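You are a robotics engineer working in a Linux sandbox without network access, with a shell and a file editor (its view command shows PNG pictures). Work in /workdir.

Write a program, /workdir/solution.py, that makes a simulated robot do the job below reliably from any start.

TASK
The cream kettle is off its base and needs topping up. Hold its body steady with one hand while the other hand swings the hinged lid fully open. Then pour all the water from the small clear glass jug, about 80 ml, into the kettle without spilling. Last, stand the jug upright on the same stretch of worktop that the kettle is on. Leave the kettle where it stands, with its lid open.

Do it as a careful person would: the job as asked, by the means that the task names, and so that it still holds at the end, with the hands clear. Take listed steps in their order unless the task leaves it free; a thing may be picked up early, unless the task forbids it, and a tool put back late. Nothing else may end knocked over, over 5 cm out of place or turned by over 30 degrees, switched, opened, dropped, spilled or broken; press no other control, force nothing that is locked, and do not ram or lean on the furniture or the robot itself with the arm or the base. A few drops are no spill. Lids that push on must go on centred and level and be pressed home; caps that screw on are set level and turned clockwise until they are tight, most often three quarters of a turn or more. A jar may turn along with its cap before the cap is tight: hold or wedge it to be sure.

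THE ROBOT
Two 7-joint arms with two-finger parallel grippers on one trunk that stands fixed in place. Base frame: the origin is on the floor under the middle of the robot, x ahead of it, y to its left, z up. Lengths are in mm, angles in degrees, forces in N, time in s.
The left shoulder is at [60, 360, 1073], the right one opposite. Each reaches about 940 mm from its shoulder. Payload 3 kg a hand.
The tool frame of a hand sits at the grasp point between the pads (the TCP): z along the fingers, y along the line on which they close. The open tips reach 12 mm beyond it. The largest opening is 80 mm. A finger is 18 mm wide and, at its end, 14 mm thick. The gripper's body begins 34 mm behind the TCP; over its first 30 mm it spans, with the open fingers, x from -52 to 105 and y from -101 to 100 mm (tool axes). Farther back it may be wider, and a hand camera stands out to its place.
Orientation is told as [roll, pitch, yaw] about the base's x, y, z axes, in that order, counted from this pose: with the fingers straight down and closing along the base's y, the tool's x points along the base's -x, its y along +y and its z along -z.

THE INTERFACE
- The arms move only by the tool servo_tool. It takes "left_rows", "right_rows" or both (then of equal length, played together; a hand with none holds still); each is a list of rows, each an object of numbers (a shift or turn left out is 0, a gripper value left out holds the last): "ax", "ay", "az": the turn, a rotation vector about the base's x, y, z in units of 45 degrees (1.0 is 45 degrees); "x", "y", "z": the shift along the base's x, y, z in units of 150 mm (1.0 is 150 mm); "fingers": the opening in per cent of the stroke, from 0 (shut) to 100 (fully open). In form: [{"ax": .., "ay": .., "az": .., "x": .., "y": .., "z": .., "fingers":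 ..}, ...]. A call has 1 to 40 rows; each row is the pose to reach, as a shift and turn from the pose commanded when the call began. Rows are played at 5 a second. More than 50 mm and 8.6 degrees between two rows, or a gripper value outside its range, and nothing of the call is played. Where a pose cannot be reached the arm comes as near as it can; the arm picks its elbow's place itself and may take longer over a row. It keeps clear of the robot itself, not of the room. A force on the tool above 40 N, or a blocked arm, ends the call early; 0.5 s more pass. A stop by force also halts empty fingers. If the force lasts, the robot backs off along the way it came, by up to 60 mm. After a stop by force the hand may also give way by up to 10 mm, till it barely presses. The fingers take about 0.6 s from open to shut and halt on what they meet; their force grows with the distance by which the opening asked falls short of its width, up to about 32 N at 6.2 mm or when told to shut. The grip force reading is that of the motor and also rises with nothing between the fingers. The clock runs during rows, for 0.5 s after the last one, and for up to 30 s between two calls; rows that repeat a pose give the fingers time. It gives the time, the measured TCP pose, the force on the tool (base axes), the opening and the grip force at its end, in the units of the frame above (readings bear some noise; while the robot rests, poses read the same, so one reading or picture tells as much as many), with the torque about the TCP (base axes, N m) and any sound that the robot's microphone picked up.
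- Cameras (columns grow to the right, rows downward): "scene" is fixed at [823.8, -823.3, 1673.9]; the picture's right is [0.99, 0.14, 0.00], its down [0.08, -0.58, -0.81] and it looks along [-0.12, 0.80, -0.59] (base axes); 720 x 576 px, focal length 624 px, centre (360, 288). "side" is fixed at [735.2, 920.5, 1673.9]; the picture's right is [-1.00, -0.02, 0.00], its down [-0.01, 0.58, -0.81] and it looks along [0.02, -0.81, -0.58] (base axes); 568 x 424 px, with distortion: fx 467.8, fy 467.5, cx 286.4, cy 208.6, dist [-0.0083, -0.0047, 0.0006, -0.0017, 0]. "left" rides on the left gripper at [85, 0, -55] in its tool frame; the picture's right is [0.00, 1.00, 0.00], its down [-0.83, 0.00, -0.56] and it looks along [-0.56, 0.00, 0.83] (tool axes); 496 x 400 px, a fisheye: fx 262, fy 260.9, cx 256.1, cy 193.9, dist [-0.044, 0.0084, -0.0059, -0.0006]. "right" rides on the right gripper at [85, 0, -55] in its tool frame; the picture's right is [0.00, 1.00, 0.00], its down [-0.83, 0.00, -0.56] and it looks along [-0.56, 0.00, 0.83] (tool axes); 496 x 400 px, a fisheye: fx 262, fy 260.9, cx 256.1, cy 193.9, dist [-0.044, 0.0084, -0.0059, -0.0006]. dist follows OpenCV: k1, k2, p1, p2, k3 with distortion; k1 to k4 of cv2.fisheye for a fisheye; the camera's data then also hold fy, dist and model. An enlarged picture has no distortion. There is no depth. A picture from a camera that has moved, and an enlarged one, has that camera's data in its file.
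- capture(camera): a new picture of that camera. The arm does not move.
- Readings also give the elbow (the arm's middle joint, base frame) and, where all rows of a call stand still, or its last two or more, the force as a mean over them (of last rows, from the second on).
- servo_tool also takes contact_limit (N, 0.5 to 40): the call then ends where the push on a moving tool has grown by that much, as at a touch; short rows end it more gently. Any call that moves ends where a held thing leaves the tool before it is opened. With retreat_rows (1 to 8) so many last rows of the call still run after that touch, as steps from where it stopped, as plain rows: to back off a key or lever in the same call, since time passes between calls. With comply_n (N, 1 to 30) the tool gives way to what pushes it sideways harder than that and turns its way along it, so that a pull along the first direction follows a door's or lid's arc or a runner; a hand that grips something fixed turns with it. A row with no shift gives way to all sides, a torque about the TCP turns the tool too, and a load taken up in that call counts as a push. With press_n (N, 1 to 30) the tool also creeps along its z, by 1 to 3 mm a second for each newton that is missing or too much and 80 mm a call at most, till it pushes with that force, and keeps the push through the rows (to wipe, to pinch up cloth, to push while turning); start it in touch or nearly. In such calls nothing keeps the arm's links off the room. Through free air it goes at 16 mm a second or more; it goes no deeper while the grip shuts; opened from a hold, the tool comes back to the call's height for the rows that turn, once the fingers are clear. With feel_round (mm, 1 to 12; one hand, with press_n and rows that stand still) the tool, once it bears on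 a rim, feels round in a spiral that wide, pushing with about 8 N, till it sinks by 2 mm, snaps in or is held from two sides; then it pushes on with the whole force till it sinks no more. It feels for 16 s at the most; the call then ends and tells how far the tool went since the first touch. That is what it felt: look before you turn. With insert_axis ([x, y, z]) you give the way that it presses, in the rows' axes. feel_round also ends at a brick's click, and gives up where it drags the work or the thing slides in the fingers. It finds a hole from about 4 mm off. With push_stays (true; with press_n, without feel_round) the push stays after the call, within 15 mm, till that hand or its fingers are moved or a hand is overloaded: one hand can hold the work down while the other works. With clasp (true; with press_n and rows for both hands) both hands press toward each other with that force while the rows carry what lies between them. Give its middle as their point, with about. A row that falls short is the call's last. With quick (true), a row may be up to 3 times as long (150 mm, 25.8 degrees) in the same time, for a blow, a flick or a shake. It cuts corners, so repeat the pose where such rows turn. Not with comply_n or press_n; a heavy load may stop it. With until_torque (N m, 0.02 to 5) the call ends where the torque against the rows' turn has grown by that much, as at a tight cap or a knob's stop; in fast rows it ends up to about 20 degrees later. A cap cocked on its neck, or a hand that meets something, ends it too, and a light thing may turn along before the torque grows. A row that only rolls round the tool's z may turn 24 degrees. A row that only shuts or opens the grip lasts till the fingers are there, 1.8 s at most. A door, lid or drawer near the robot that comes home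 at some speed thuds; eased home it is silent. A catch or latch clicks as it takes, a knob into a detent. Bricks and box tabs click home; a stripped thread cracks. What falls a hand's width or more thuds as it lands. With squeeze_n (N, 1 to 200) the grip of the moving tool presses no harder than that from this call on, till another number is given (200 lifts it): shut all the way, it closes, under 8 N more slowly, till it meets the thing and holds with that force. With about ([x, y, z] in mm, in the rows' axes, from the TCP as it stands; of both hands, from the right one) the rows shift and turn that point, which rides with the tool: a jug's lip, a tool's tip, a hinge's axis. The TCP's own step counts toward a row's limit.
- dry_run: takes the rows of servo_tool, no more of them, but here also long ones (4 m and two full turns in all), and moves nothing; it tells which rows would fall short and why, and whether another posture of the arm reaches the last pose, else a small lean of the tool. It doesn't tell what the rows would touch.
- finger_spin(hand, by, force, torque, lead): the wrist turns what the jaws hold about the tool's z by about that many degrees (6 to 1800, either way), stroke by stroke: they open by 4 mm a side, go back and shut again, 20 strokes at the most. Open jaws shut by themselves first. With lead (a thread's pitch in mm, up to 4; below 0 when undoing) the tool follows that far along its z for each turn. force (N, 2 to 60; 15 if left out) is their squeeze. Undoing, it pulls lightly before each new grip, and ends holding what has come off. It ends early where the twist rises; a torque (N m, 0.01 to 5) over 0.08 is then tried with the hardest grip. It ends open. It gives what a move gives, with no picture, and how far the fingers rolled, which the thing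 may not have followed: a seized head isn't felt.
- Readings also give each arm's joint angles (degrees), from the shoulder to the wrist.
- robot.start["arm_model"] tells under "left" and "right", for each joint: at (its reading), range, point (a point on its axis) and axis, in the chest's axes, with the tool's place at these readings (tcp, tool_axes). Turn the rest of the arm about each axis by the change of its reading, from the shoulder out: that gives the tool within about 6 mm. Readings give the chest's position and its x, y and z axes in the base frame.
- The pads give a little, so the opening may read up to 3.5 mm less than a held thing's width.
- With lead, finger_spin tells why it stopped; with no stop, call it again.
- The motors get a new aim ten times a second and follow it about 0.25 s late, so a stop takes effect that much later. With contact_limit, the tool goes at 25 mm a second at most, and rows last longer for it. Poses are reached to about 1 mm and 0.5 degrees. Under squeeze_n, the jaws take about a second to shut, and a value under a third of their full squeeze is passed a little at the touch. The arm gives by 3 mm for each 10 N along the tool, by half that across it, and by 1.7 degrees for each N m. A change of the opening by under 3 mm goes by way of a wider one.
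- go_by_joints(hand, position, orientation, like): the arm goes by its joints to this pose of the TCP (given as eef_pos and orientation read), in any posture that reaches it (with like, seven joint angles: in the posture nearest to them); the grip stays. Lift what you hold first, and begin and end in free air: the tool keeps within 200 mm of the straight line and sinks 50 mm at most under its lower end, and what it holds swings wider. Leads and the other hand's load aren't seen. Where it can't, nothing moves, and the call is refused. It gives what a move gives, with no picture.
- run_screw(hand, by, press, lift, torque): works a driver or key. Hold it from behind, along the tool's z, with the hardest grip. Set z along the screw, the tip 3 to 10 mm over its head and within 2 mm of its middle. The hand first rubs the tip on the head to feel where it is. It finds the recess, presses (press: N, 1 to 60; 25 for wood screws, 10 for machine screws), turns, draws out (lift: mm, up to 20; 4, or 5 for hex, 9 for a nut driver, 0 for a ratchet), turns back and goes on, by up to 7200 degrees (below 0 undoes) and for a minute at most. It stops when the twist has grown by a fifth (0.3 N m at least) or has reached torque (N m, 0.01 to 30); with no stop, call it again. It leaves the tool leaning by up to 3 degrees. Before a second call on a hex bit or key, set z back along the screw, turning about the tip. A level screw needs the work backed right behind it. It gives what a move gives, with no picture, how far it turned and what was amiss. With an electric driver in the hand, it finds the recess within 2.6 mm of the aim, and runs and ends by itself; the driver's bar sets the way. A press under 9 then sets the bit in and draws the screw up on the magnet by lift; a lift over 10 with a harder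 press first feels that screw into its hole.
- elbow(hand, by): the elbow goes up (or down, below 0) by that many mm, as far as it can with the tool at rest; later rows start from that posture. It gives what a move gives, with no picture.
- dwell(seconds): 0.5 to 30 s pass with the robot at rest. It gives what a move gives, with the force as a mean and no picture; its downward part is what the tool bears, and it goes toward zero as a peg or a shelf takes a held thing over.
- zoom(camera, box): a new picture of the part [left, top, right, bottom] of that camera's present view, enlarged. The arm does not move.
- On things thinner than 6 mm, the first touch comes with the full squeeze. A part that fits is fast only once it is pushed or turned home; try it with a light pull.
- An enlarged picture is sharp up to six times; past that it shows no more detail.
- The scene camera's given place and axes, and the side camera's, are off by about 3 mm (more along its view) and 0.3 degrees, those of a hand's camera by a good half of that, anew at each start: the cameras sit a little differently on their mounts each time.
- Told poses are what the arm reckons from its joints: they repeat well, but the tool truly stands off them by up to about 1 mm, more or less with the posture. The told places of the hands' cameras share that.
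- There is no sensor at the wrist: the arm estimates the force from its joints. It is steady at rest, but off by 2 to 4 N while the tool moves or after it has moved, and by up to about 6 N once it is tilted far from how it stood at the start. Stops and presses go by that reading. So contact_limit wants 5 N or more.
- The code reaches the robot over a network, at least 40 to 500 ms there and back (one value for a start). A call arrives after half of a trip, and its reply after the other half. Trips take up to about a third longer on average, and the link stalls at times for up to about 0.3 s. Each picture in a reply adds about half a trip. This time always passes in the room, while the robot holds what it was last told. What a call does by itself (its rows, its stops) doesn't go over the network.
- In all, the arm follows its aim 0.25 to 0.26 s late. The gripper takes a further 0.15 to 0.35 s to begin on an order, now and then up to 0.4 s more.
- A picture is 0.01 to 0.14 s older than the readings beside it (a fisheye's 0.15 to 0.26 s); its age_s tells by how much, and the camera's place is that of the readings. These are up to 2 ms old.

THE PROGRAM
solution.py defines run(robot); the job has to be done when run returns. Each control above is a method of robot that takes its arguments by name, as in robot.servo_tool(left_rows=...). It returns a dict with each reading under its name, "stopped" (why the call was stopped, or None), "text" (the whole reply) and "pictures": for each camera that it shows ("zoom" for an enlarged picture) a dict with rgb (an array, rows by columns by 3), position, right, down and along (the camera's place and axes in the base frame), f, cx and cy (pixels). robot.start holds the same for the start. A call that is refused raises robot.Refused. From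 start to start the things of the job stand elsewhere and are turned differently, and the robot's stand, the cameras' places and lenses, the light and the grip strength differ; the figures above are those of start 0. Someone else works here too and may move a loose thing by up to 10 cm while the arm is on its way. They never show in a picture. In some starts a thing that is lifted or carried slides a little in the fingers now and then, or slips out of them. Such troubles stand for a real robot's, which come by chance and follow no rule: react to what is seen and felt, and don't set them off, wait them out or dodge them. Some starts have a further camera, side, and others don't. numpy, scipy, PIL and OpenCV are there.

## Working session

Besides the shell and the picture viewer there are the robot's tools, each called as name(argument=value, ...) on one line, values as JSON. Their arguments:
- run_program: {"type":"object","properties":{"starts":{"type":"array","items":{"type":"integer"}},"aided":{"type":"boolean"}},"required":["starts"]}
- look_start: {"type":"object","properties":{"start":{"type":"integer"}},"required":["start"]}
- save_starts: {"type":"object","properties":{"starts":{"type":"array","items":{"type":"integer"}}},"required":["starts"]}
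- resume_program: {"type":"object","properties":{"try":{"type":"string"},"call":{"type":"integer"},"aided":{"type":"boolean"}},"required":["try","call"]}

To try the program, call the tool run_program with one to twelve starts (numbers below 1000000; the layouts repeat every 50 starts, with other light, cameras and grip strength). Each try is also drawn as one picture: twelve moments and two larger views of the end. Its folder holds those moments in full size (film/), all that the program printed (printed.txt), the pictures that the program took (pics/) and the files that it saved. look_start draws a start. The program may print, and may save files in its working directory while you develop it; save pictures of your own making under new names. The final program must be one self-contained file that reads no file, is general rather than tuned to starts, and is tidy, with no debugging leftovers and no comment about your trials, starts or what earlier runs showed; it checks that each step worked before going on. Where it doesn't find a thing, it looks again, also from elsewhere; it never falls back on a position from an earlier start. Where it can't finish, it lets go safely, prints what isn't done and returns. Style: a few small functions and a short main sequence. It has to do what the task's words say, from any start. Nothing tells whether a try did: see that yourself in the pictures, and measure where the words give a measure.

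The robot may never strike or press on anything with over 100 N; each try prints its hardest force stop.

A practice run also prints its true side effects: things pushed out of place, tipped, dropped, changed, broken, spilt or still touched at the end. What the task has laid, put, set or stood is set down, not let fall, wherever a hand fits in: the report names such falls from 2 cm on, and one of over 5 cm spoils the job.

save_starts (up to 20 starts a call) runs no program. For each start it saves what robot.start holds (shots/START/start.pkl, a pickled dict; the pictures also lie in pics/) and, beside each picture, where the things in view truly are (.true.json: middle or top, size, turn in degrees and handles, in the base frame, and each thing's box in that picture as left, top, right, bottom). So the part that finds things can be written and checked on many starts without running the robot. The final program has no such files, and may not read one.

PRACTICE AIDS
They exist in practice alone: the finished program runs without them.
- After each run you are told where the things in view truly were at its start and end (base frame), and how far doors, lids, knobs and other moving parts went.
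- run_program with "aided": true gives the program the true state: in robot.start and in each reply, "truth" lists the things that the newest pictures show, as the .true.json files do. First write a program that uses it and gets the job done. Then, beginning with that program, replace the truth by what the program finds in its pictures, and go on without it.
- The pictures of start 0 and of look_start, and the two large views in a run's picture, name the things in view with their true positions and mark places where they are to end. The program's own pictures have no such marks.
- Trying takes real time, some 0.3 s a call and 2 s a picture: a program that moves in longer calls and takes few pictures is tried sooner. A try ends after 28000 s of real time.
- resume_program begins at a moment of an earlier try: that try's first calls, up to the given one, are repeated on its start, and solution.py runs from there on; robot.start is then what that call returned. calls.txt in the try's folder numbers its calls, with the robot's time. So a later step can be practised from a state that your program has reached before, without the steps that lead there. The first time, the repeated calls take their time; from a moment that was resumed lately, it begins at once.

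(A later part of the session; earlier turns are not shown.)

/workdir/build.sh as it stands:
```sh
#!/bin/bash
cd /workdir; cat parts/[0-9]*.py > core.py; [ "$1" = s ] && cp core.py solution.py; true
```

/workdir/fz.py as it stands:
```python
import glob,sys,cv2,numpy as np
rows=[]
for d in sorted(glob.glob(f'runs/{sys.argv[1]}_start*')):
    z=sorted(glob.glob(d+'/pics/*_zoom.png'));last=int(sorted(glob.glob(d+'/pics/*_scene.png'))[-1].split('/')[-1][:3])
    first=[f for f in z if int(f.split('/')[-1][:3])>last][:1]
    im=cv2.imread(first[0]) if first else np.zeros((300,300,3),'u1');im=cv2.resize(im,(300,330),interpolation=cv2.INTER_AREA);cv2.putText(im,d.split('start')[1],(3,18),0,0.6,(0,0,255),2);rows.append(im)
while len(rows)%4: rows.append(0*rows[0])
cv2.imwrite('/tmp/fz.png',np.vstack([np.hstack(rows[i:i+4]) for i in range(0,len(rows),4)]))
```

resume_program(try="043_start40", call=106, aided=true)

```text
start 40: the program ran to its end; ended at 295 s after 0 calls; force stops 0; side effects: none; picture: runs/052_start40/film.png
truly, at the start (base frame, mm): kettle middle [621.0, -15.0, 1008.0], turned 1.0 degrees; kettle lid middle [593.0, -15.0, 1109.0], turned to -0.0 degrees (shut 0.0, open 82.0); glass jug middle [777.0, 239.0, 960.0], turned 158.0 degrees; right sink unit worktop top [788.0, -22.0, 910.0], turned -90.0 degrees
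truly, at the end (base frame, mm): kettle middle [623.0, -15.0, 1008.0], turned 1.0 degrees; kettle lid middle [645.0, -14.0, 1166.0], turned to 81.9 degrees (shut 0.0, open 82.0); glass jug middle [800.0, 223.0, 960.0], turned 161.0 degrees; right sink unit worktop top [788.0, -22.0, 910.0], turned -90.0 degrees; kettle switch middle [648.0, -111.0, 932.0], turned to 0.0 degrees (shut 0.0, open 14.0); kettle base middle [898.0, -132.0, 921.0], turned -90.0 degrees; lid middle [958.0, 151.0, 1017.0], turned -90.0 degrees; tea tin middle [958.0, 151.0, 966.0], turned -90.0 degrees; sink unit cupboard drawer middle [725.0, -79.0, 778.0], slid to 0.0 (shut 0.0, open 475.0); mug middle [998.0, 271.0, 957.0], turned 0.0 degrees; kettle base cord middle [1050.0, -230.0, 939.0]; kettle base plug middle [1088.0, -270.0, 1060.0], turned -90.0 degrees
truly, parts that move: kettle lid turns from 0 (shut) to 82 (open) degrees: -0 at the start, -0 to 81.9 on the way, 81.9 at the end; kettle switch turns from 0 (shut) to 14 (open) degrees: 0 at the start, 0 to 0 on the way, 0 at the end; sink unit cupboard drawer slides from 0 (shut) to 475 (open) mm: 0 at the start, 0 to 0 on the way, 0 at the end
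294.5 None 54.0 [768.4, 27.9, 991.8] [-0.3, -36.0, -91.9] [23.3, 43.5, -7.1, 71.0, 45.4, 62.8, -94.1]
```

```bash
cd /workdir && ./build.sh s
```

```text
(no output)
```

```bash
cd /workdir && awk 'length>120' solution.py; diff good_042.py solution.py
```

```text
778,779c778,781
<         """False once the thing has left the fingers or slid on to a wider part of itself."""
<         return self.firm_gaps[0] < self.gap < self.firm_gaps[1]
---
>         """False once the thing has left the fingers or slid on to a part wider than where it had settled."""
>         least, most = self.firm_gaps
>         self.firm_gaps = least, min(most, self.gap + 0.9)
>         return least < self.gap < most
943,944c945,948
<     arm.slide([high, low], speed=50)
<     arm.slide(shift(Z, -1) @ down, speed=15, contact_limit=9)
---
>     arm.slide([high, shift(Z, 15) @ low], speed=50)
>     for push in (9, 13):           # an early touch is tried a second time
>         if arm.distance(down) > 8:
>             arm.slide(shift(Z, -1) @ down, speed=15, contact_limit=push)
946c950
<     if arm.distance(down) > (10 if arm.holds_firmly() else 33):
---
>     if arm.distance(down) > 36:    # more than the jug can have slid down in the fingers
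```

run_program(starts=[40,45,71,640,641,642,643,644,645,646,647,649])

```text
start 40: the program ran to its end; ended at 228 s after 90 calls; force stops 0; side effects: none; picture: runs/053_start40/film.png
truly, at the start (base frame, mm): kettle middle [621.0, -15.0, 1008.0], turned 1.0 degrees; kettle lid middle [593.0, -15.0, 1109.0], turned to -0.0 degrees (shut 0.0, open 82.0); glass jug middle [777.0, 239.0, 960.0], turned 158.0 degrees; right sink unit worktop top [788.0, -22.0, 910.0], turned -90.0 degrees
truly, at the end (base frame, mm): kettle middle [623.0, -15.0, 1008.0], turned 1.0 degrees; kettle lid middle [645.0, -14.0, 1166.0], turned to 81.8 degrees (shut 0.0, open 82.0); glass jug middle [770.0, 230.0, 960.0], turned 162.0 degrees; right sink unit worktop top [788.0, -22.0, 910.0], turned -90.0 degrees
truly, parts that move: kettle lid turns from 0 (shut) to 82 (open) degrees: -0 at the start, -0 to 81.9 on the way, 81.8 at the end; kettle switch turns from 0 (shut) to 14 (open) degrees: -0 at the start, -0 to -0 on the way, 0 at the end; sink unit cupboard drawer slides from 0 (shut) to 475 (open) mm: 0 at the start, 0 to 0 on the way, 0 at the end; tap lever turns from 0 (shut) to 40 (open) degrees: 0 at the start, 0 to 0 on the way, 0 at the end; tap spout turns from 0 (shut) to 60 (open) degrees: 0 at the start, 0 to 0 on the way, 0 at the end
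Done.

start 45: the program ran to its end; ended at 272 s after 115 calls; force stops 0; side effects: none; picture: runs/053_start45/film.png
truly, at the start (base frame, mm): kettle middle [658.0, -66.0, 1008.0], turned 46.0 degrees; kettle lid middle [638.0, -86.0, 1109.0], turned to -0.0 degrees (shut 0.0, open 82.0); glass jug middle [645.0, 259.0, 960.0], turned -151.0 degrees; right sink unit worktop top [788.0, 27.0, 910.0], turned -90.0 degrees
truly, at the end (base frame, mm): kettle middle [658.0, -66.0, 1008.0], turned 46.0 degrees; kettle lid middle [672.0, -50.0, 1166.0], turned to 81.8 degrees (shut 0.0, open 82.0); glass jug middle [665.0, 262.0, 960.0], turned -149.0 degrees; right sink unit worktop top [788.0, 27.0, 910.0], turned -90.0 degrees
truly, parts that move: kettle lid turns from 0 (shut) to 82 (open) degrees: -0 at the start, -0 to 81.9 on the way, 81.8 at the end; kettle switch turns from 0 (shut) to 14 (open) degrees: -0 at the start, -0 to -0 on the way, 0 at the end; sink unit cupboard drawer slides from 0 (shut) to 475 (open) mm: 0 at the start, 0 to 0 on the way, 0 at the end
Setback: the jug slipped as it was lifted.
Done.

start 71: the program ran to its end; ended at 255 s after 109 calls; force stops 0; side effects: none; picture: runs/053_start71/film.png
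truly, at the start (base frame, mm): kettle middle [605.0, -227.0, 1008.0], turned 156.0 degrees; kettle lid middle [631.0, -239.0, 1109.0], turned to -0.0 degrees (shut 0.0, open 82.0); glass jug middle [616.0, 315.0, 960.0], turned 35.0 degrees; right sink unit worktop top [788.0, 27.0, 910.0], turned -90.0 degrees
truly, at the end (base frame, mm): kettle middle [605.0, -227.0, 1008.0], turned 156.0 degrees; kettle lid middle [585.0, -218.0, 1166.0], turned to 81.8 degrees (shut 0.0, open 82.0); glass jug middle [595.0, 295.0, 960.0], turned 33.0 degrees; right sink unit worktop top [788.0, 27.0, 910.0], turned -90.0 degrees
truly, parts that move: kettle lid turns from 0 (shut) to 82 (open) degrees: -0 at the start, -0 to 81.8 on the way, 81.8 at the end; kettle switch turns from 0 (shut) to 14 (open) degrees: -0 at the start, -0 to -0 on the way, 0 at the end; sink unit cupboard drawer slides from 0 (shut) to 475 (open) mm: 0 at the start, 0 to 0 on the way, 0 at the end
Setback: the jug slipped as it was lifted.
Done.

start 640: the program ran to its end; ended at 204 s after 90 calls; force stops 0; side effects: none; picture: runs/053_start640/film.png
truly, at the start (base frame, mm): kettle middle [621.0, -15.0, 1008.0], turned 1.0 degrees; kettle lid middle [593.0, -15.0, 1109.0], turned to -0.0 degrees (shut 0.0, open 82.0); glass jug middle [777.0, 239.0, 960.0], turned 158.0 degrees; right sink unit worktop top [788.0, -22.0, 910.0], turned -90.0 degrees
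truly, at the end (base frame, mm): kettle middle [622.0, -16.0, 1008.0], turned 1.0 degrees; kettle lid middle [644.0, -15.0, 1166.0], turned to 81.8 degrees (shut 0.0, open 82.0); glass jug middle [760.0, 235.0, 960.0], turned 157.0 degrees; right sink unit worktop top [788.0, -22.0, 910.0], turned -90.0 degrees
truly, parts that move: kettle lid turns from 0 (shut) to 82 (open) degrees: -0 at the start, -0 to 81.8 on the way, 81.8 at the end; kettle switch turns from 0 (shut) to 14 (open) degrees: -0 at the start, -0 to -0 on the way, 0 at the end; sink unit cupboard drawer slides from 0 (shut) to 475 (open) mm: 0 at the start, 0 to 0 on the way, 0 at the end; tap lever turns from 0 (shut) to 40 (open) degrees: 0 at the start, 0 to 0 on the way, 0 at the end; tap spout turns from 0 (shut) to 60 (open) degrees: 0 at the start, 0 to 0 on the way, 0 at the end
Done.

start 641: the program ran to its end; ended at 205 s after 85 calls; force stops 0; side effects: none; picture: runs/053_start641/film.png
truly, at the start (base frame, mm): kettle middle [593.0, -210.0, 1008.0], turned 153.0 degrees; kettle lid middle [618.0, -223.0, 1109.0], turned to -0.0 degrees (shut 0.0, open 82.0); glass jug middle [583.0, 175.0, 960.0], turned 22.0 degrees; right sink unit worktop top [788.0, -22.0, 910.0], turned -90.0 degrees
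truly, at the end (base frame, mm): kettle middle [593.0, -211.0, 1008.0], turned 153.0 degrees; kettle lid middle [573.0, -202.0, 1166.0], turned to 81.8 degrees (shut 0.0, open 82.0); glass jug middle [586.0, 181.0, 960.0], turned 39.0 degrees; right sink unit worktop top [788.0, -22.0, 910.0], turned -90.0 degrees
truly, parts that move: kettle lid turns from 0 (shut) to 82 (open) degrees: -0 at the start, -0 to 81.9 on the way, 81.8 at the end; kettle switch turns from 0 (shut) to 14 (open) degrees: -0 at the start, -0 to -0 on the way, 0 at the end; sink unit cupboard drawer slides from 0 (shut) to 475 (open) mm: 0 at the start, 0 to 0 on the way, 0 at the end
Done.

start 642: the program ran to its end; ended at 209 s after 86 calls; force stops 0; side effects: none; picture: runs/053_start642/film.png
truly, at the start (base frame, mm): kettle middle [648.0, -233.0, 1008.0], turned 59.0 degrees; kettle lid middle [633.0, -257.0, 1109.0], turned to -0.0 degrees (shut 0.0, open 82.0); glass jug middle [565.0, 188.0, 960.0], turned -177.0 degrees; right sink unit worktop top [788.0, 27.0, 910.0], turned -90.0 degrees
truly, at the end (base frame, mm): kettle middle [649.0, -233.0, 1008.0], turned 58.0 degrees; kettle lid middle [660.0, -214.0, 1166.0], turned to 81.8 degrees (shut 0.0, open 82.0); glass jug middle [571.0, 185.0, 960.0], turned -170.0 degrees; right sink unit worktop top [788.0, 27.0, 910.0], turned -90.0 degrees
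truly, parts that move: kettle lid turns from 0 (shut) to 82 (open) degrees: -0 at the start, -0 to 81.8 on the way, 81.8 at the end; kettle switch turns from 0 (shut) to 14 (open) degrees: -0 at the start, -0 to -0 on the way, 0 at the end; sink unit cupboard drawer slides from 0 (shut) to 475 (open) mm: 0 at the start, 0 to 0 on the way, 0 at the end
Done.

start 643: the program ran to its end; ended at 192 s after 85 calls; force stops 0; side effects: none; picture: runs/053_start643/film.png
truly, at the start (base frame, mm): kettle middle [543.0, -293.0, 1008.0], turned 83.0 degrees; kettle lid middle [539.0, -321.0, 1109.0], turned to -0.0 degrees (shut 0.0, open 82.0); glass jug middle [672.0, 194.0, 960.0], turned 41.0 degrees; right sink unit worktop top [788.0, -22.0, 910.0], turned -90.0 degrees
truly, at the end (base frame, mm): kettle middle [545.0, -293.0, 1008.0], turned 82.0 degrees; kettle lid middle [547.0, -271.0, 1166.0], turned to 81.8 degrees (shut 0.0, open 82.0); glass jug middle [661.0, 190.0, 960.0], turned 51.0 degrees; right sink unit worktop top [788.0, -22.0, 910.0], turned -90.0 degrees
truly, parts that move: kettle lid turns from 0 (shut) to 82 (open) degrees: -0 at the start, -0 to 82 on the way, 81.8 at the end; kettle switch turns from 0 (shut) to 14 (open) degrees: -0 at the start, -0 to -0 on the way, 0 at the end; sink unit cupboard drawer slides from 0 (shut) to 475 (open) mm: 0 at the start, 0 to 0 on the way, 0 at the end
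Done.

start 644: the program ran to its end; ended at 234 s after 90 calls; force stops 0; side effects: none; picture: runs/053_start644/film.png
truly, at the start (base frame, mm): kettle middle [632.0, -123.0, 1008.0], turned -107.0 degrees; kettle lid middle [641.0, -96.0, 1109.0], turned to -0.0 degrees (shut 0.0, open 82.0); glass jug middle [566.0, 121.0, 960.0], turned -160.0 degrees; right sink unit worktop top [788.0, 27.0, 910.0], turned -90.0 degrees
truly, at the end (base frame, mm): kettle middle [631.0, -123.0, 1008.0], turned -106.0 degrees; kettle lid middle [625.0, -144.0, 1166.0], turned to 81.8 degrees (shut 0.0, open 82.0); glass jug middle [558.0, 123.0, 960.0], turned -156.0 degrees; right sink unit worktop top [788.0, 27.0, 910.0], turned -90.0 degrees
truly, parts that move: kettle lid turns from 0 (shut) to 82 (open) degrees: -0 at the start, -0 to 81.8 on the way, 81.8 at the end; kettle switch turns from 0 (shut) to 14 (open) degrees: -0 at the start, -0 to -0 on the way, 0 at the end; sink unit cupboard drawer slides from 0 (shut) to 475 (open) mm: 0 at the start, 0 to 0 on the way, 0 at the end
Done.

start 645: the program ran to its end; ended at 200 s after 90 calls; force stops 0; side effects: none; picture: runs/053_start645/film.png
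truly, at the start (base frame, mm): kettle middle [658.0, -66.0, 1008.0], turned 46.0 degrees; kettle lid middle [638.0, -86.0, 1109.0], turned to -0.0 degrees (shut 0.0, open 82.0); glass jug middle [645.0, 259.0, 960.0], turned -151.0 degrees; right sink unit worktop top [788.0, 27.0, 910.0], turned -90.0 degrees
truly, at the end (base frame, mm): kettle middle [659.0, -67.0, 1008.0], turned 47.0 degrees; kettle lid middle [673.0, -51.0, 1166.0], turned to 81.8 degrees (shut 0.0, open 82.0); glass jug middle [643.0, 257.0, 960.0], turned -147.0 degrees; right sink unit worktop top [788.0, 27.0, 910.0], turned -90.0 degrees
truly, parts that move: kettle lid turns from 0 (shut) to 82 (open) degrees: -0 at the start, -0 to 81.9 on the way, 81.8 at the end; kettle switch turns from 0 (shut) to 14 (open) degrees: -0 at the start, -0 to -0 on the way, 0 at the end; sink unit cupboard drawer slides from 0 (shut) to 475 (open) mm: 0 at the start, 0 to 0 on the way, 0 at the end
Done.

start 646: the program ran to its end; ended at 205 s after 84 calls; force stops 0; side effects: none; picture: runs/053_start646/film.png
truly, at the start (base frame, mm): kettle middle [618.0, -240.0, 1008.0], turned -80.0 degrees; kettle lid middle [613.0, -212.0, 1109.0], turned to -0.0 degrees (shut 0.0, open 82.0); glass jug middle [733.0, 73.0, 960.0], turned -160.0 degrees; right sink unit worktop top [788.0, -22.0, 910.0], turned -90.0 degrees
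truly, at the end (base frame, mm): kettle middle [615.0, -240.0, 1008.0], turned -81.0 degrees; kettle lid middle [619.0, -261.0, 1166.0], turned to 81.8 degrees (shut 0.0, open 82.0); glass jug middle [724.0, 80.0, 960.0], turned -151.0 degrees; right sink unit worktop top [788.0, -22.0, 910.0], turned -90.0 degrees
truly, parts that move: kettle lid turns from 0 (shut) to 82 (open) degrees: -0 at the start, -0 to 81.9 on the way, 81.8 at the end; kettle switch turns from 0 (shut) to 14 (open) degrees: -0 at the start, -0 to -0 on the way, 0 at the end; sink unit cupboard drawer slides from 0 (shut) to 475 (open) mm: 0 at the start, 0 to 0 on the way, 0 at the end
Done.

start 647: the program ran to its end; ended at 237 s after 90 calls; force stops 0; side effects: none; picture: runs/053_start647/film.png
truly, at the start (base frame, mm): kettle middle [647.0, -301.0, 1008.0], turned 138.0 degrees; kettle lid middle [667.0, -320.0, 1109.0], turned to -0.0 degrees (shut 0.0, open 82.0); glass jug middle [687.0, 126.0, 960.0], turned 41.0 degrees; right sink unit worktop top [838.0, -22.0, 910.0], turned -90.0 degrees
truly, at the end (base frame, mm): kettle middle [647.0, -301.0, 1008.0], turned 137.0 degrees; kettle lid middle [630.0, -286.0, 1166.0], turned to 81.8 degrees (shut 0.0, open 82.0); glass jug middle [683.0, 126.0, 960.0], turned 43.0 degrees; right sink unit worktop top [838.0, -22.0, 910.0], turned -90.0 degrees
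truly, parts that move: kettle lid turns from 0 (shut) to 82 (open) degrees: -0 at the start, -0 to 81.8 on the way, 81.8 at the end; kettle switch turns from 0 (shut) to 14 (open) degrees: -0 at the start, -0 to -0 on the way, 0 at the end; sink unit cupboard drawer slides from 0 (shut) to 475 (open) mm: 0 at the start, 0 to 0 on the way, 0 at the end
Done.

start 649: the program ran to its end; ended at 247 s after 112 calls; force stops 0; side effects: none; picture: runs/053_start649/film.png
truly, at the start (base frame, mm): kettle middle [633.0, -211.0, 1008.0], turned 178.0 degrees; kettle lid middle [661.0, -212.0, 1109.0], turned to -0.0 degrees (shut 0.0, open 82.0); glass jug middle [570.0, -17.0, 960.0], turned -62.0 degrees; right sink unit worktop top [788.0, -22.0, 910.0], turned -90.0 degrees
truly, at the end (base frame, mm): kettle middle [632.0, -211.0, 1008.0], turned 177.0 degrees; kettle lid middle [610.0, -210.0, 1166.0], turned to 81.8 degrees (shut 0.0, open 82.0); glass jug middle [560.0, 27.0, 960.0], turned -68.0 degrees; right sink unit worktop top [788.0, -22.0, 910.0], turned -90.0 degrees
truly, parts that move: kettle lid turns from 0 (shut) to 82 (open) degrees: -0 at the start, -0 to 81.9 on the way, 81.8 at the end; kettle switch turns from 0 (shut) to 14 (open) degrees: -0 at the start, -0 to -0 on the way, 0 at the end; sink unit cupboard drawer slides from 0 (shut) to 475 (open) mm: 0 at the start, 0 to 0 on the way, 0 at the end
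Setback: the jug slipped as it was lifted.
Done.
```

```bash
cd /workdir && cp solution.py good_053.py && python fz.py 053 && wc solution.py
```

```text
  995  6141 49222 solution.py
```

View /tmp/fz.png

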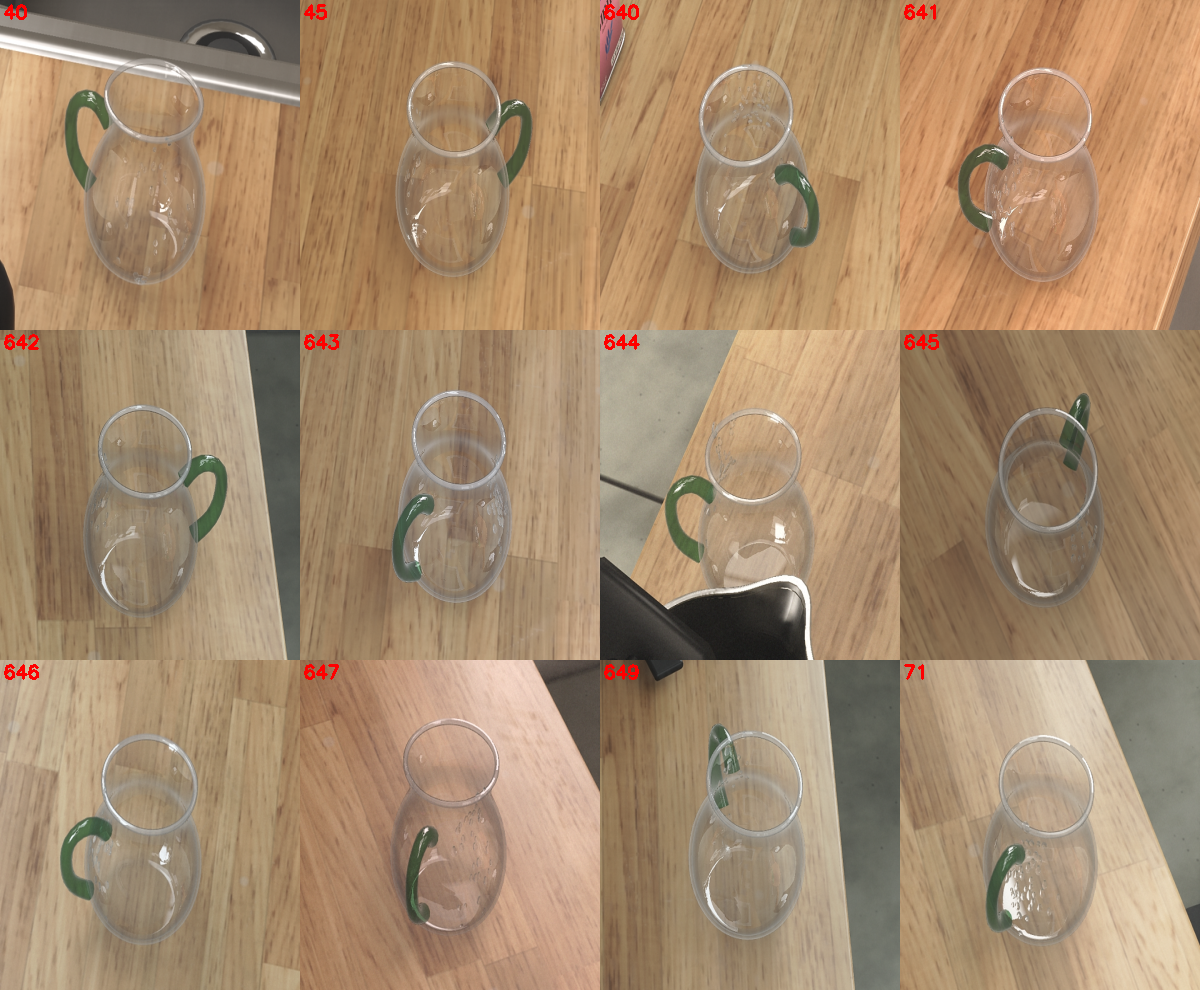

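```bash
cd /workdir && sed -n 1,520p solution.py
```

```text
"""Open a kettle's lid with two hands, pour a jug of water in and stand the jug down.

Lengths are in mm and angles in degrees; poses are 4 x 4 matrices in the base frame.
The kettle's and the jug's frames sit in the middle of the foot, x toward the handle.
The worktop's frame sits in the middle of its stretch, x toward the wall, y toward the sink.
"""
from collections import namedtuple

import cv2
import numpy as np
from scipy.spatial.transform import Rotation

X, Y, Z = np.eye(3)
inv, norm = np.linalg.inv, np.linalg.norm
rng = np.random.default_rng(0)

TRIES = 10
WORKTOP_HEIGHT = 910
STRETCH = np.array([596, 747])
KETTLE_RIM = 196
HINGE = np.array([60., 0, 199])
KNOB = np.array([-14., 0, 222.5])
SPOUT = np.array([-76., 0, 195])
SWITCH = np.array([[53., -93, 22], [59, -104, 22]])
LID_OPEN = 81
KETTLE_HANDLE = np.array([[64., 0, 178], [90, 0, 180], [104, 0, 177], [115, 0, 168], [121, 0, 153],
                          [126, 0, 76], [123, 0, 58], [111, 0, 46], [80, 0, 36]])
JUG_WAIST = 79.5
JUG_LIP = np.array([33., 0, 99])
JUG_HANDLE = np.array([[32, 0, 73], [38, 0, 78.5], [45, 0, 80], [53, 0, 77], [58, 0, 69],
                       [59.5, 0, 58], [57, 0, 46], [52, 0, 36], [45, 0, 29]])

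# The opening on the way in, the least and the greatest width of the part, and the squeeze in N.
Grip = namedtuple("Grip", "opening least most force")
HANDLE_GRIP, SPOUT_GRIP = Grip(56, 18, 29, 200), Grip(36, 3, 19, 200)
KNOB_GRIP, JUG_GRIP = Grip(56, 19, 27, 13), Grip(80, 58, 69, 200)


class Trouble(Exception):
    """A step did not work; the text says what is amiss."""


def check(condition, complaint):
    if not condition:
        raise Trouble(complaint)


# ---------------------------------------------------------------- geometry

def unit(v):
    return v / (norm(v, axis=-1, keepdims=True) + 1e-12)


def shift(way, by=1.0):
    offset = np.asarray(by, float)[..., None] * way
    pose = np.tile(np.eye(4), offset.shape[:-1] + (1, 1))
    pose[..., :3, 3] = offset
    return pose


def turn(axis, by=1.0):
    vector = np.asarray(by, float)[..., None] * axis
    pose = np.tile(np.eye(4), (vector.size // 3, 1, 1))
    pose[:, :3, :3] = Rotation.from_rotvec(vector.reshape(-1, 3), degrees=True).as_matrix()
    return pose.reshape(vector.shape[:-1] + (4, 4))


def place(pose, points):
    return (pose[..., :3, :3] @ np.asarray(points, float)[..., None])[..., 0] + pose[..., :3, 3]


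def change(start, goal):
    """The shift and the rotation vector, in base axes, that lead from one pose to another."""
    rotation = goal[..., :3, :3] @ start[..., :3, :3].swapaxes(-1, -2)
    return goal[..., :3, 3] - start[..., :3, 3], Rotation.from_matrix(rotation).as_rotvec(degrees=True)


def standing(x, y, yaw):
    return shift(X, x) @ shift(Y, y) @ shift(Z, WORKTOP_HEIGHT) @ turn(Z, yaw)


def bearing(vector):
    return np.degrees(np.arctan2(vector[..., 1], vector[..., 0]))


def heading(pose):
    return bearing(pose[..., 0])


def lean(pose):
    return np.degrees(np.arccos(pose[..., 2, 2].clip(-1, 1)))


def wrap(angle):
    return (angle + 180) % 360 - 180


def ring(radius, height, count=24, span=180):
    angles = (np.arange(count) + 0.5) * 2 * span / count - span
    return place(turn(Z, angles), [radius, 0, height])


def lid_swing(angle):
    return shift(HINGE) @ turn(Y, angle) @ shift(-HINGE)


# ---------------------------------------------------------------- outlines of the things

# How a thing's logarithmic red, green and blue differ from those beside it.
DARK, WOOD, GLASS = (-0.6, -0.6, -0.4), (3, 0, -3), (-4, 0, 6)
GREEN, PINK, BLUE, WATER = (-5, 8.5, -3.5), (2, -3.4, 1.4), (-0.6, 0, 0.5), (-7, 1, 3)


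def edge(line, colour, radius=0, depth=99):
    """Rows of point, tangent, colour, radius and depth, for a line with the colour on its left."""
    return np.c_[line, unit(np.gradient(line, axis=0)), np.tile([*colour, radius, depth], (len(line), 1))]


def tube(line, colour, radius):
    return np.r_[edge(line, colour, radius, radius), edge(line[::-1], colour, radius, radius)]


def ball(height, colour, radius):
    return edge(ring(0.1, height, 16), colour, radius, radius)


def spaced(line, count):
    lengths = np.r_[0, np.cumsum(norm(np.diff(line, axis=0), axis=1))]
    return np.transpose([np.interp((np.arange(count) + 0.5) / count, lengths / lengths[-1], column)
                         for column in np.transpose(line)])


PAD = spaced([(9, 32.5, -14.8), (9, 39, -14.8), (9, 48.8, -5.3), (9, 48.8, 9.7), (9, 39, 9.7)], 24)
PADS = np.r_[edge(PAD, DARK), edge(PAD[::-1] * [1, -1, 1], DARK)]
WORKTOP = edge(spaced([(-312, 700, 0), (-312, -380, 0), (308, -380, 0), (308, 402, 0),
                       (-222, 402, 0), (-222, 700, 0)], 90), WOOD)
LID_MIDDLE = place(lid_swing(LID_OPEN), HINGE * Z)
RAISED_LID = edge(place(lid_swing(LID_OPEN + 1), ring(-54, HINGE[2], 24, 130)), DARK, 4)
KETTLE_BODY = np.r_[tube(spaced(KETTLE_HANDLE, 16), DARK, 11), tube(SWITCH, DARK, 11),
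                    edge(ring(77.5, 0.5), DARK, depth=4), edge(ring(77, 13)[::-1], DARK, depth=4)]
SHUT_KETTLE = np.r_[KETTLE_BODY, edge(ring(57.7, 198.5, 24, 135), DARK, 1.2)]
OPEN_KETTLE = np.r_[KETTLE_BODY, edge(ring(55, KETTLE_RIM, 24, 135), DARK), RAISED_LID]
JUG = np.r_[tube(ring(32.2, 99), GLASS, 1.8), tube(spaced(JUG_HANDLE, 16), GREEN, 3.8), ball(35, GLASS, 43)]
BYSTANDERS = {"tea tin": (np.r_[ball(35, PINK, 38), ball(85, PINK, 42)], 52, 115),    # outline, radius, height
              "mug": (ball(40, BLUE, 42), 80, 100),
              "kettle's base": (edge(ring(88, 10), DARK, 5), 95, 25)}


# ---------------------------------------------------------------- matching outlines to pictures

def project(view, points):
    """Columns and rows of points in a picture; far off the picture where the lens doesn't reach."""
    x, y, z = np.moveaxis((points - view["position"]) @ view["axes"].T, -1, 0)
    aside = np.hypot(x, y) + 1e-6
    unseen = aside > 1.75 * z
    if view.get("model") == "fisheye":
        angle = np.arctan2(aside, z)
        scale = angle * np.polyval([*view["dist"][::-1], 1], angle ** 2) / aside
        x, y = x * scale, y * scale
    else:
        x, y = x / np.maximum(z, 1), y / np.maximum(z, 1)
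        if view.get("model"):
            k1, k2, p1, p2, k3 = view["dist"]
            square = np.minimum(x * x + y * y, 1)
            scale = np.polyval([k3, k2, k1, 1], square) + 2 * (p1 * y + p2 * x)
            x, y = x * scale + p2 * square, y * scale + p1 * square
    return np.where(unseen, -99, view["cx"] + view["f"] * x), view["cy"] + view.get("fy", view["f"]) * y


def colours(view, points, blur):
    """Logarithmic colours where the points appear, blurred over so many mm."""
    distance = norm(points.reshape(-1, 3)[::7].mean(0) - view["position"])
    size = 1 + 2 * min(20, int(blur * view["f"] / distance))
    image = cv2.blur(cv2.blur(view["logs"], (size, size)), (size, size))
    columns, rows = (part.reshape(len(points), -1).astype(np.float32) for part in project(view, points))
    return cv2.remap(image, columns, rows, cv2.INTER_LINEAR, borderValue=[np.nan] * 3).reshape(points.shape)


def behind_kettle(points, sights):
    nearest = -(points[:, :2] * sights[..., :2]).sum(-1) / (sights[..., :2] ** 2).sum(-1)
    under_rim = (KETTLE_RIM - points[:, 2]) / np.maximum(sights[..., 2], 1)
    x, y, z = np.moveaxis(points + np.minimum(nearest, under_rim).clip(0, 1)[..., None] * sights, -1, 0)
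    return (np.hypot(x, y) < 75 - 0.08 * z) & (under_rim > 0)


def match(view, outline, poses, reach):
    """How well the outline shows at each pose, up to 1, by the colours so many mm off its edges."""
    centres, tangents, tints, radii, depths = np.split(outline, [3, 6, 9, 10], 1)
    sights = place(inv(poses), view["position"])[:, None] - centres
    normals, visible = unit(np.cross(tangents, sights)), np.ones(sights.shape[:2])
    if centres[:, 2].max() > KETTLE_RIM:    # the kettle hides its far side, and its raised lid shows either face
        visible = ~behind_kettle(centres, sights)
        normals[(centres[:, 2] > HINGE[2]) & ((normals * (centres - LID_MIDDLE)).sum(-1) < 0)] *= -1
    points = centres + np.array([radii - np.minimum(depths, reach), radii + reach]) * normals[:, None]
    seen = colours(view, points @ poses[:, None, :3, :3].swapaxes(2, 3) + poses[:, None, None, :3, 3], 0.63 * reach)
    contrast = np.tanh(((seen[:, 0] - seen[:, 1]) * tints).sum(-1)) - 0.1
    return np.nansum(contrast * visible, 1) / visible.sum(1).mean()


def fit(views, outline, poses, coarsest, finest, jitter):
    """The best match that these first guesses lead to, by ever finer steps."""
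    for reach in np.geomspace(coarsest, finest, 3 + int(5 * np.log(coarsest / finest))):
        poses = poses[np.argsort(-sum(match(view, outline, poses, reach) for view in views))]
        cell, count = min(reach, 15) ** 2 / 8, int(100 + 14 * min(reach, 15) ** 2)
        firsts = np.unique(np.c_[poses[:, :2, 3], heading(poses) / 3] // cell, axis=0, return_index=True)[1]
        best = poses[np.sort(firsts)[:count // 12]]
        poses = np.r_[best[:10], best[(len(best) * rng.random(count) ** 1.5).astype(int)] @ jitter(count, reach)]
    return best[0]


def on_worktop(count, reach):
    """Random small moves of a standing thing; coarse ones may turn it any way."""
    sizes = reach * rng.uniform(0.15, 1, count)
    angles = rng.normal(0, sizes * np.where(sizes > 7, 8, 1))
    return shift(rng.normal(0, [1, 1, 0], (count, 3)), 0.7 * sizes) @ turn(Z, angles)


def on_floor(count, reach):
    return shift(rng.normal(0, [1, 1, 0], (count, 3)), 0.4 * reach) @ turn(Z, rng.normal(0, reach / 14, count))


def in_space(count, reach):
    return shift(rng.normal(size=(count, 3)), reach * rng.uniform(0.15, 1, count))


def scattered(frame, depth, width, yaw, count):
    spots = rng.uniform(-1, 1, (count, 3)) * [depth, width, 0]
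    return frame @ shift(spots) @ turn(Z, rng.uniform(-yaw, yaw, count))


def find_worktop(views):
    worktop = fit(views, WORKTOP, scattered(standing(550, 0, 0), 500, 850, 100, 6000), 80, 8, on_floor)
    check(sum(match(view, WORKTOP, worktop[None], 8) for view in views) > 0.6, "the worktop isn't seen")
    return worktop


class Sighting:
    """A standing thing, fitted in each view by itself since each camera is off in its own way."""

    def __init__(self, views, outline, guess):
        self.views, self.outline = views, outline
        self.fits = np.array([fit([view], outline, guess @ on_worktop(400, 7), 5, 1.2, on_worktop)
                              for view in views])
        self.scores = np.concatenate([match(view, outline, pose[None], 1.5) for view, pose in self])
        sights = np.array([view["position"] for view in views]) - place(guess, outline[:, :3].mean(0))
        trust = (1e-4 + (self.scores / 0.15 - 1).clip(0, 1)) / (1 + (norm(sights, axis=1) / 300) ** 2)
        level = unit(sights)[:, :2]
        weights = trust[:, None, None] * (np.eye(2) - 0.8 * level[:, :, None] * level[:, None])
        x, y = np.linalg.solve(weights.sum(0), (weights @ self.fits[:, :2, 3:]).sum(0))[:, 0]
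        self.pose = standing(x, y, heading(guess) + np.average(heading(inv(guess) @ self.fits), weights=trust))
        self.fits[self.scores < 0.17] = self.pose
        self.sure = self.scores.max() > (0.27 if len(views) > 1 else 0.2)

    def __iter__(self):
        return zip(self.views, self.fits)

    def has_moved(self, views, hand):
        """Whether new views fit another place clearly better; only that hand's camera has changed its own."""
        views = [{**view, "position": view["position"] + (view["camera"] != hand) * change(pose, self.pose)[0]}
                 for view, pose in zip(views, self.fits)]
        now = fit(views, self.outline, scattered(self.pose, 120, 120, 40, 2500), 10, 2, on_worktop)
        here, there = sum(match(view, self.outline, np.array([self.pose, now]), 2) for view in views)
        offset, rotation = change(self.pose, now)
        return here < 0.2 or (there > here + 0.1 and (norm(offset) > 4 or norm(rotation) > 5))


def sight_kettle(views, guess, thought_open):
    """The kettle with its lid fully raised or shut, whichever shows better."""
    shut, opened = (Sighting(views, outline, guess) for outline in (SHUT_KETTLE, OPEN_KETTLE))
    lid = np.mean([match(view, RAISED_LID, pose[None], 4) for view, pose in opened])
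    return opened if np.mean(opened.scores - shut.scores) + lid / 3 > (-0.08 if thought_open else -0.02) else shut


def holds_water(jug):
    """Whether two views show the far edge of a water surface at the same level in the jug."""
    facing = [(view, pose @ turn(Z, [bearing(-place(inv(pose), view["position"]))])) for view, pose in jug]
    edges = [edge(ring(np.interp(level, [5, 10, 23], [31, 35.5, 39.5]), level, 16, 55), WATER, depth=1)
             for level in range(5, 30)]
    return any(sum(match(view, far_edge, pose, 1.2)[0] > 0.25 for view, pose in facing) > 1 for far_edge in edges)


class Eyes:
    """The cameras; those on the hands are set right by where they see their own open fingers."""

    def __init__(self, robot, arms):
        self.robot, self.errors = robot, {}
        for arm in arms:
            view = self.view(arm.side, robot.start["pictures"][arm.side])
            pads = fit([view], PADS, arm.pose @ in_space(500, 4), 3, 0.4, in_space)
            if match(view, PADS, pads[None], 1) > 0.45:
                self.errors[arm.side] = view["axes"] @ change(arm.pose, pads)[0]

    def view(self, camera, picture):
        axes = np.array([picture[name] for name in ("right", "down", "along")])
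        return {**picture, "camera": camera, "axes": axes, "logs": np.log(picture["rgb"].astype(np.float32) + 12),
                "position": picture["position"] - self.errors.get(camera, np.zeros(3)) @ axes}

    def capture(self, camera):
        return self.view(camera, self.robot.capture(camera=camera)["pictures"][camera])

    def overview(self):
        return [self.capture(camera) for camera in self.robot.start["pictures"]]

    def close_up(self, view, points):
        """An enlarged picture round the points, or the same one where they aren't in it."""
        pixels, size = np.array(project(view, points)), view["rgb"].shape[1::-1]
        low, high = pixels.min(1).clip(0, size), pixels.max(1).clip(0, size)
        if (high - low).min() < 25 or pixels.min() < -50:
            return view
        reply = self.robot.zoom(camera=view["camera"], box=np.r_[low, high].astype(int).tolist())
        return self.view(view["camera"], reply["pictures"]["zoom"])

    def inspect_jug(self, views, guess):
        bounds = place(guess, np.r_[ring(60, -5), ring(75, 105)])
        return Sighting([self.close_up(view, bounds) for view in views], JUG, guess)


# ---------------------------------------------------------------- obstacles

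def solid(pose, foot, top, radius=0, padding=0):
    """A cylinder between two points of a frame, padded all round."""
    foot, top = place(pose, foot), place(pose, top)
    return (foot + top) / 2, unit(top - foot), norm(top - foot) / 2, radius, padding


def clearance(centres, radii, solids):
    """The least distance between each set of balls and the solids."""
    least = np.full(centres.shape[:-1], np.inf)
    squares = (centres ** 2).sum(-1)
    for middle, axis, half, radius, padding in solids:
        along = centres @ axis - middle @ axis
        across = np.sqrt(abs(squares - centres @ (2 * middle) + middle @ middle - along ** 2))
        outside = np.maximum(across - radius, 0) ** 2 + np.maximum(abs(along) - half, 0) ** 2
        least = np.minimum(least, np.sqrt(outside) - padding)
    return (least - radii).min(-1)


def sweep(paths, balls, solids):
    """The least distance to the solids of balls that ride along each path."""
    return clearance(place(paths[:, :, None], balls[:, :3]), balls[:, 3], solids).min(1)


def room_solids(worktop):
    return [solid(worktop, -900 * Z, 0 * Z, 3000),
            solid(worktop, 295 * X, 900 * X, 3000),                      # back wall
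            solid(worktop, -1000 * Y, -1900 * Y, 3000),                  # side wall
            solid(worktop, [255, -247, 150], [310, -247, 150], 60),      # plug
            solid(worktop, [150, 680, 0], [150, 680, 370], 120)]         # tap


def kettle_solids(kettle):
    body = [solid(kettle, 0 * Z, top * Z, radius) for top, radius in ((80, 78), (145, 72), (KETTLE_RIM, 64))]
    bends = KETTLE_HANDLE[[0, 2, 4, 6, 8]]
    handle = [solid(kettle, a, b, padding=12) for a, b in zip(bends, bends[1:])]
    spout = solid(kettle, [-60, 0, 170], [-60, 0, KETTLE_RIM], 21)
    switch = solid(kettle, SWITCH[0] * Z, SWITCH[1], padding=24)
    return body + handle + [spout, switch]


def lid_solids(kettle, angle):
    lid = kettle @ lid_swing(angle)
    return [solid(lid, [3, 0, 194], [3, 0, 207], 58), solid(lid, KNOB - 15 * Z, KNOB + 5 * Z, 12)]


def jug_solids(jug):
    """The belly, the neck and then the parts of the handle."""
    bends = JUG_HANDLE[[1, 3, 5, 7]]
    handle = [solid(jug, a, b, padding=7) for a, b in zip(bends, bends[1:])]
    return [solid(jug, 0 * Z, 60 * Z, 43), solid(jug, 0 * Z, 100 * Z, 34)] + handle


# ---------------------------------------------------------------- the arms' model

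HAND_BALLS = np.array([(0, y, z, 23) for y in np.linspace(-82, 82, 9) for z in (-55, -88)]
                      + [(0, 0, -135, 50), (0, 65, -130, 28), (0, -65, -130, 28), (0, 80, -108, 26),
                         (0, -80, -108, 26), (-38, 0, -58, 21), (-38, 0, -74, 21),
                         (93, 0, -67, 20), (62, 0, -83, 12), (42, 0, -91, 12)])
TRUNK = [solid(np.eye(4), -900 * X, 150 * X, 3000)] + [
    solid(shift(Y, y), 60 * X, 60 * X + 1450 * Z, 150) for y in (-360, 360)]
LOOKOUTS = np.array([(420, 390, 1430, -25), (530, 170, 1400, 0), (610, 290, 1390, -40)])    # x, y, z, yaw on the left
JUG_BALLS = np.array([(0, 0, 33, 44), (0, 0, 80, 39), (48, 0, 68, 17), (48, 0, 45, 15)])


def finger_balls(gap):
    return np.array([(0, side * (gap / 2 + out), z, 7) for side in (-1, 1) for out, z in ((7, 0), (17, -22))])


def jug_balls(grasp):
    return np.c_[place(inv(grasp), JUG_BALLS[:, :3]), JUG_BALLS[:, 3]]


class Chain:
    """An arm's kinematics and shape, for many postures at once."""

    def __init__(self, start, side):
        model, mirror = start["arm_model"][side], 1 if side == "left" else -1
        chest = shift(np.array(start["chest position"]))
        chest[:3, :3] = np.transpose(start["chest axes"])
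        tool = shift(np.array(model["tcp"]))
        tool[:3, :3] = Rotation.from_matrix(np.transpose(model["tool_axes"])).as_matrix()
        self.tool, self.reference = chest @ tool, np.array(model["at"])
        self.points, self.axes = place(chest, model["point"]), unit(model["axis"] @ chest[:3, :3].T)
        self.low, self.high = (np.array(model["range"]) + [6, -6]).T
        self.low[3], self.high[3], self.high[5] = 36, 160, 155    # neither stretched nor folded up
        self.ball_links, self.ball_centres, self.ball_radii = map(np.array, zip(*self.link_balls(mirror)))
        x, y, z, yaw = (LOOKOUTS * [1, mirror, 1, mirror]).T
        self.lookouts = self.solve(shift(np.c_[x, y, z]) @ turn(Z, yaw) @ turn(Y, 162),
                                   np.tile([0, -20, 0, 85, 0, 110, 0], (len(x), 1)), 20)[0]
        self.rest = self.lookouts[0]

    def link_balls(self, mirror):
        """Link, centre and radius of the balls that cover the arm; the forearm bends out to one side."""
        shoulder, bend, elbow, wrist, _, flange = self.points[1:]
        upper, fore, aside = unit(bend - shoulder), -mirror * self.axes[4], -mirror * self.axes[5]
        forearm = (290, 0, 64), (220, 0, 60), (170, 45, 50), (120, 80, 40), (60, 88, 42), (0, 78, 58), (0, 5, 62)
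        return ([(1, shoulder + by * upper, 70) for by in (0, 90, 180, 250)]
                + [(2, elbow + by * self.axes[3], 64) for by in (-50, 50)]
                + [(4, wrist - back * fore + out * aside, radius) for back, out, radius in forearm]
                + [(5, flange - by * self.tool[:3, 2], 52) for by in (65, 105, 145)])

    def links(self, joints):
        angles = np.radians(joints - self.reference)[..., None, None]
        cross = np.cross(np.eye(3), self.axes[:, None])
        twist = np.zeros((7, 4, 4))
        twist[:, :3, :3], twist[:, :3, 3] = cross, np.cross(self.points, self.axes)
        links = np.eye(4) + np.sin(angles) * twist + (1 - np.cos(angles)) * (twist @ twist)
        for i in range(1, 7):
            links[..., i, :, :] = links[..., i - 1, :, :] @ links[..., i, :, :]
        return links

    def pose(self, joints):
        return self.links(joints)[..., 6, :, :] @ self.tool

    def balls(self, joints, extra):
        """Centres and radii of the arm's balls; the extra ones are given in the tool's frame."""
        links, hand = self.links(joints), np.r_[HAND_BALLS, extra]
        tool = links[..., 6, :, :] @ self.tool
        centres = (place(links[..., self.ball_links, :, :], self.ball_centres),
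                   hand[:, :3] @ tool[..., :3, :3].swapaxes(-1, -2) + tool[..., None, :3, 3])
        return np.concatenate(centres, -2), np.r_[self.ball_radii, hand[:, 3]]

    def room(self, joints, extra, solids):
        centres, radii = self.balls(joints, extra)
        hand = len(self.ball_radii)
        return np.minimum(clearance(centres, radii, solids), clearance(centres[..., hand:, :], radii[hand:], TRUNK))

    def solve(self, goals, joints, steps, ease=0.0):
        """Postures for the goals by least joint motion, and which of them reach their goal."""
        for left in range(steps, -1, -1):
            links = self.links(joints)
            tool = links[:, 6] @ self.tool
            offset, rotation = change(tool, goals)
            error = np.c_[offset / 300, np.radians(rotation)]
            size = norm(error, axis=1, keepdims=True)
            if not left:
                return joints, size[:, 0] < 0.003
            axes = (links[..., :3, :3] @ self.axes[..., None])[..., 0]
            levers = (tool[:, None, :3, 3] - place(links, self.points)) / 300
            columns = np.concatenate([np.cross(axes, levers), axes], 2)
            rows = columns.swapaxes(1, 2)
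            drift = -ease * (left > 4) * self.travel(joints)[..., None] ** 5
            wanted = (error / np.maximum(1, 2 * size))[..., None] - rows @ drift
            step = drift + columns @ np.linalg.solve(rows @ columns + 1e-3 * np.eye(6), wanted)
            joints = np.clip(joints + np.degrees(step[..., 0]), self.low, self.high)

    def travel(self, joints):
        return (2 * joints - self.low - self.high) / (self.high - self.low)

    def strain(self, joints):
        away = ((joints - self.rest) / [110, 130, 110, 200, 200, 250, 400]) ** 2
        return (self.travel(joints) ** 10 + away).sum(-1)

    def follow(self, paths, seeds=None, ease=0.1):
        """The numbers of the paths that the tool can follow, and the postures along each."""
        if seeds is None:
            seeds = self.rest + rng.normal(size=(len(paths), 7)) * [25, 15, 30, 10, 50, 20, 90]
        joints, good = self.solve(paths[:, 0], np.clip(seeds, self.low, self.high), 25, ease)
        kept, tracks = np.flatnonzero(good), joints[good, None]
        for step in range(1, paths.shape[1]):
            joints, good = self.solve(paths[kept, step], tracks[:, -1], 4)
            good &= abs(joints - tracks[:, -1]).max(1) < 28
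            kept, tracks = kept[good], np.concatenate([tracks, joints[:, None]], 1)[good]
        return kept, tracks


# ---------------------------------------------------------------- planning

Way = namedtuple("Way", "cost number path joints")
GRIP = 3    # the place in a path at which the approach ends and the fingers shut
TILTS = np.linspace(0, 124, 13)
FLOWING = TILTS > 70
STREAM = [solid(np.eye(4), 0 * Z, end) for end in ([8, 0, -130], [45, 0, -130], [18, 0, -25])]
DRIP = np.array([(0, 0, KETTLE_RIM + 110, 10)])    # where a drop from the lip passes the top of the open lid


def crowding(room, least=6):
    """The cost of passing obstacles at that distance."""
    return np.where(room < least, np.inf, 4 * np.exp(np.minimum(least - room, 0) / 10))


def ranked(chain, paths, costs, extra, solids, seeds=None):
    """Cost, path and postures of each path that is in reach and clear, best first."""
    kept, tracks = chain.follow(paths, seeds)
    room = chain.room(tracks, extra, solids).min(1)
    costs = costs[kept] + chain.strain(tracks).max(1) + crowding(room)
    return [Way(costs[i], kept[i], paths[kept[i]], tracks[i]) for i in np.argsort(costs) if np.isfinite(costs[i])]


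def approach(grasps, length):
    return grasps[..., None, :, :] @ shift(Z, np.linspace(-length, 0, GRIP + 1))


def either_way(count):
    return turn(Z, rng.choice([0, 180], count))


def viewing_plans(chain, target, solids, count):
    """Postures from which the hand's camera has a free, steep view of a point."""
    slant, (around, roll) = rng.uniform(0, 40, count), rng.uniform(-180, 180, (2, count))
    camera = shift(np.array([85, 0, -55])) @ turn(Y, -24)
```

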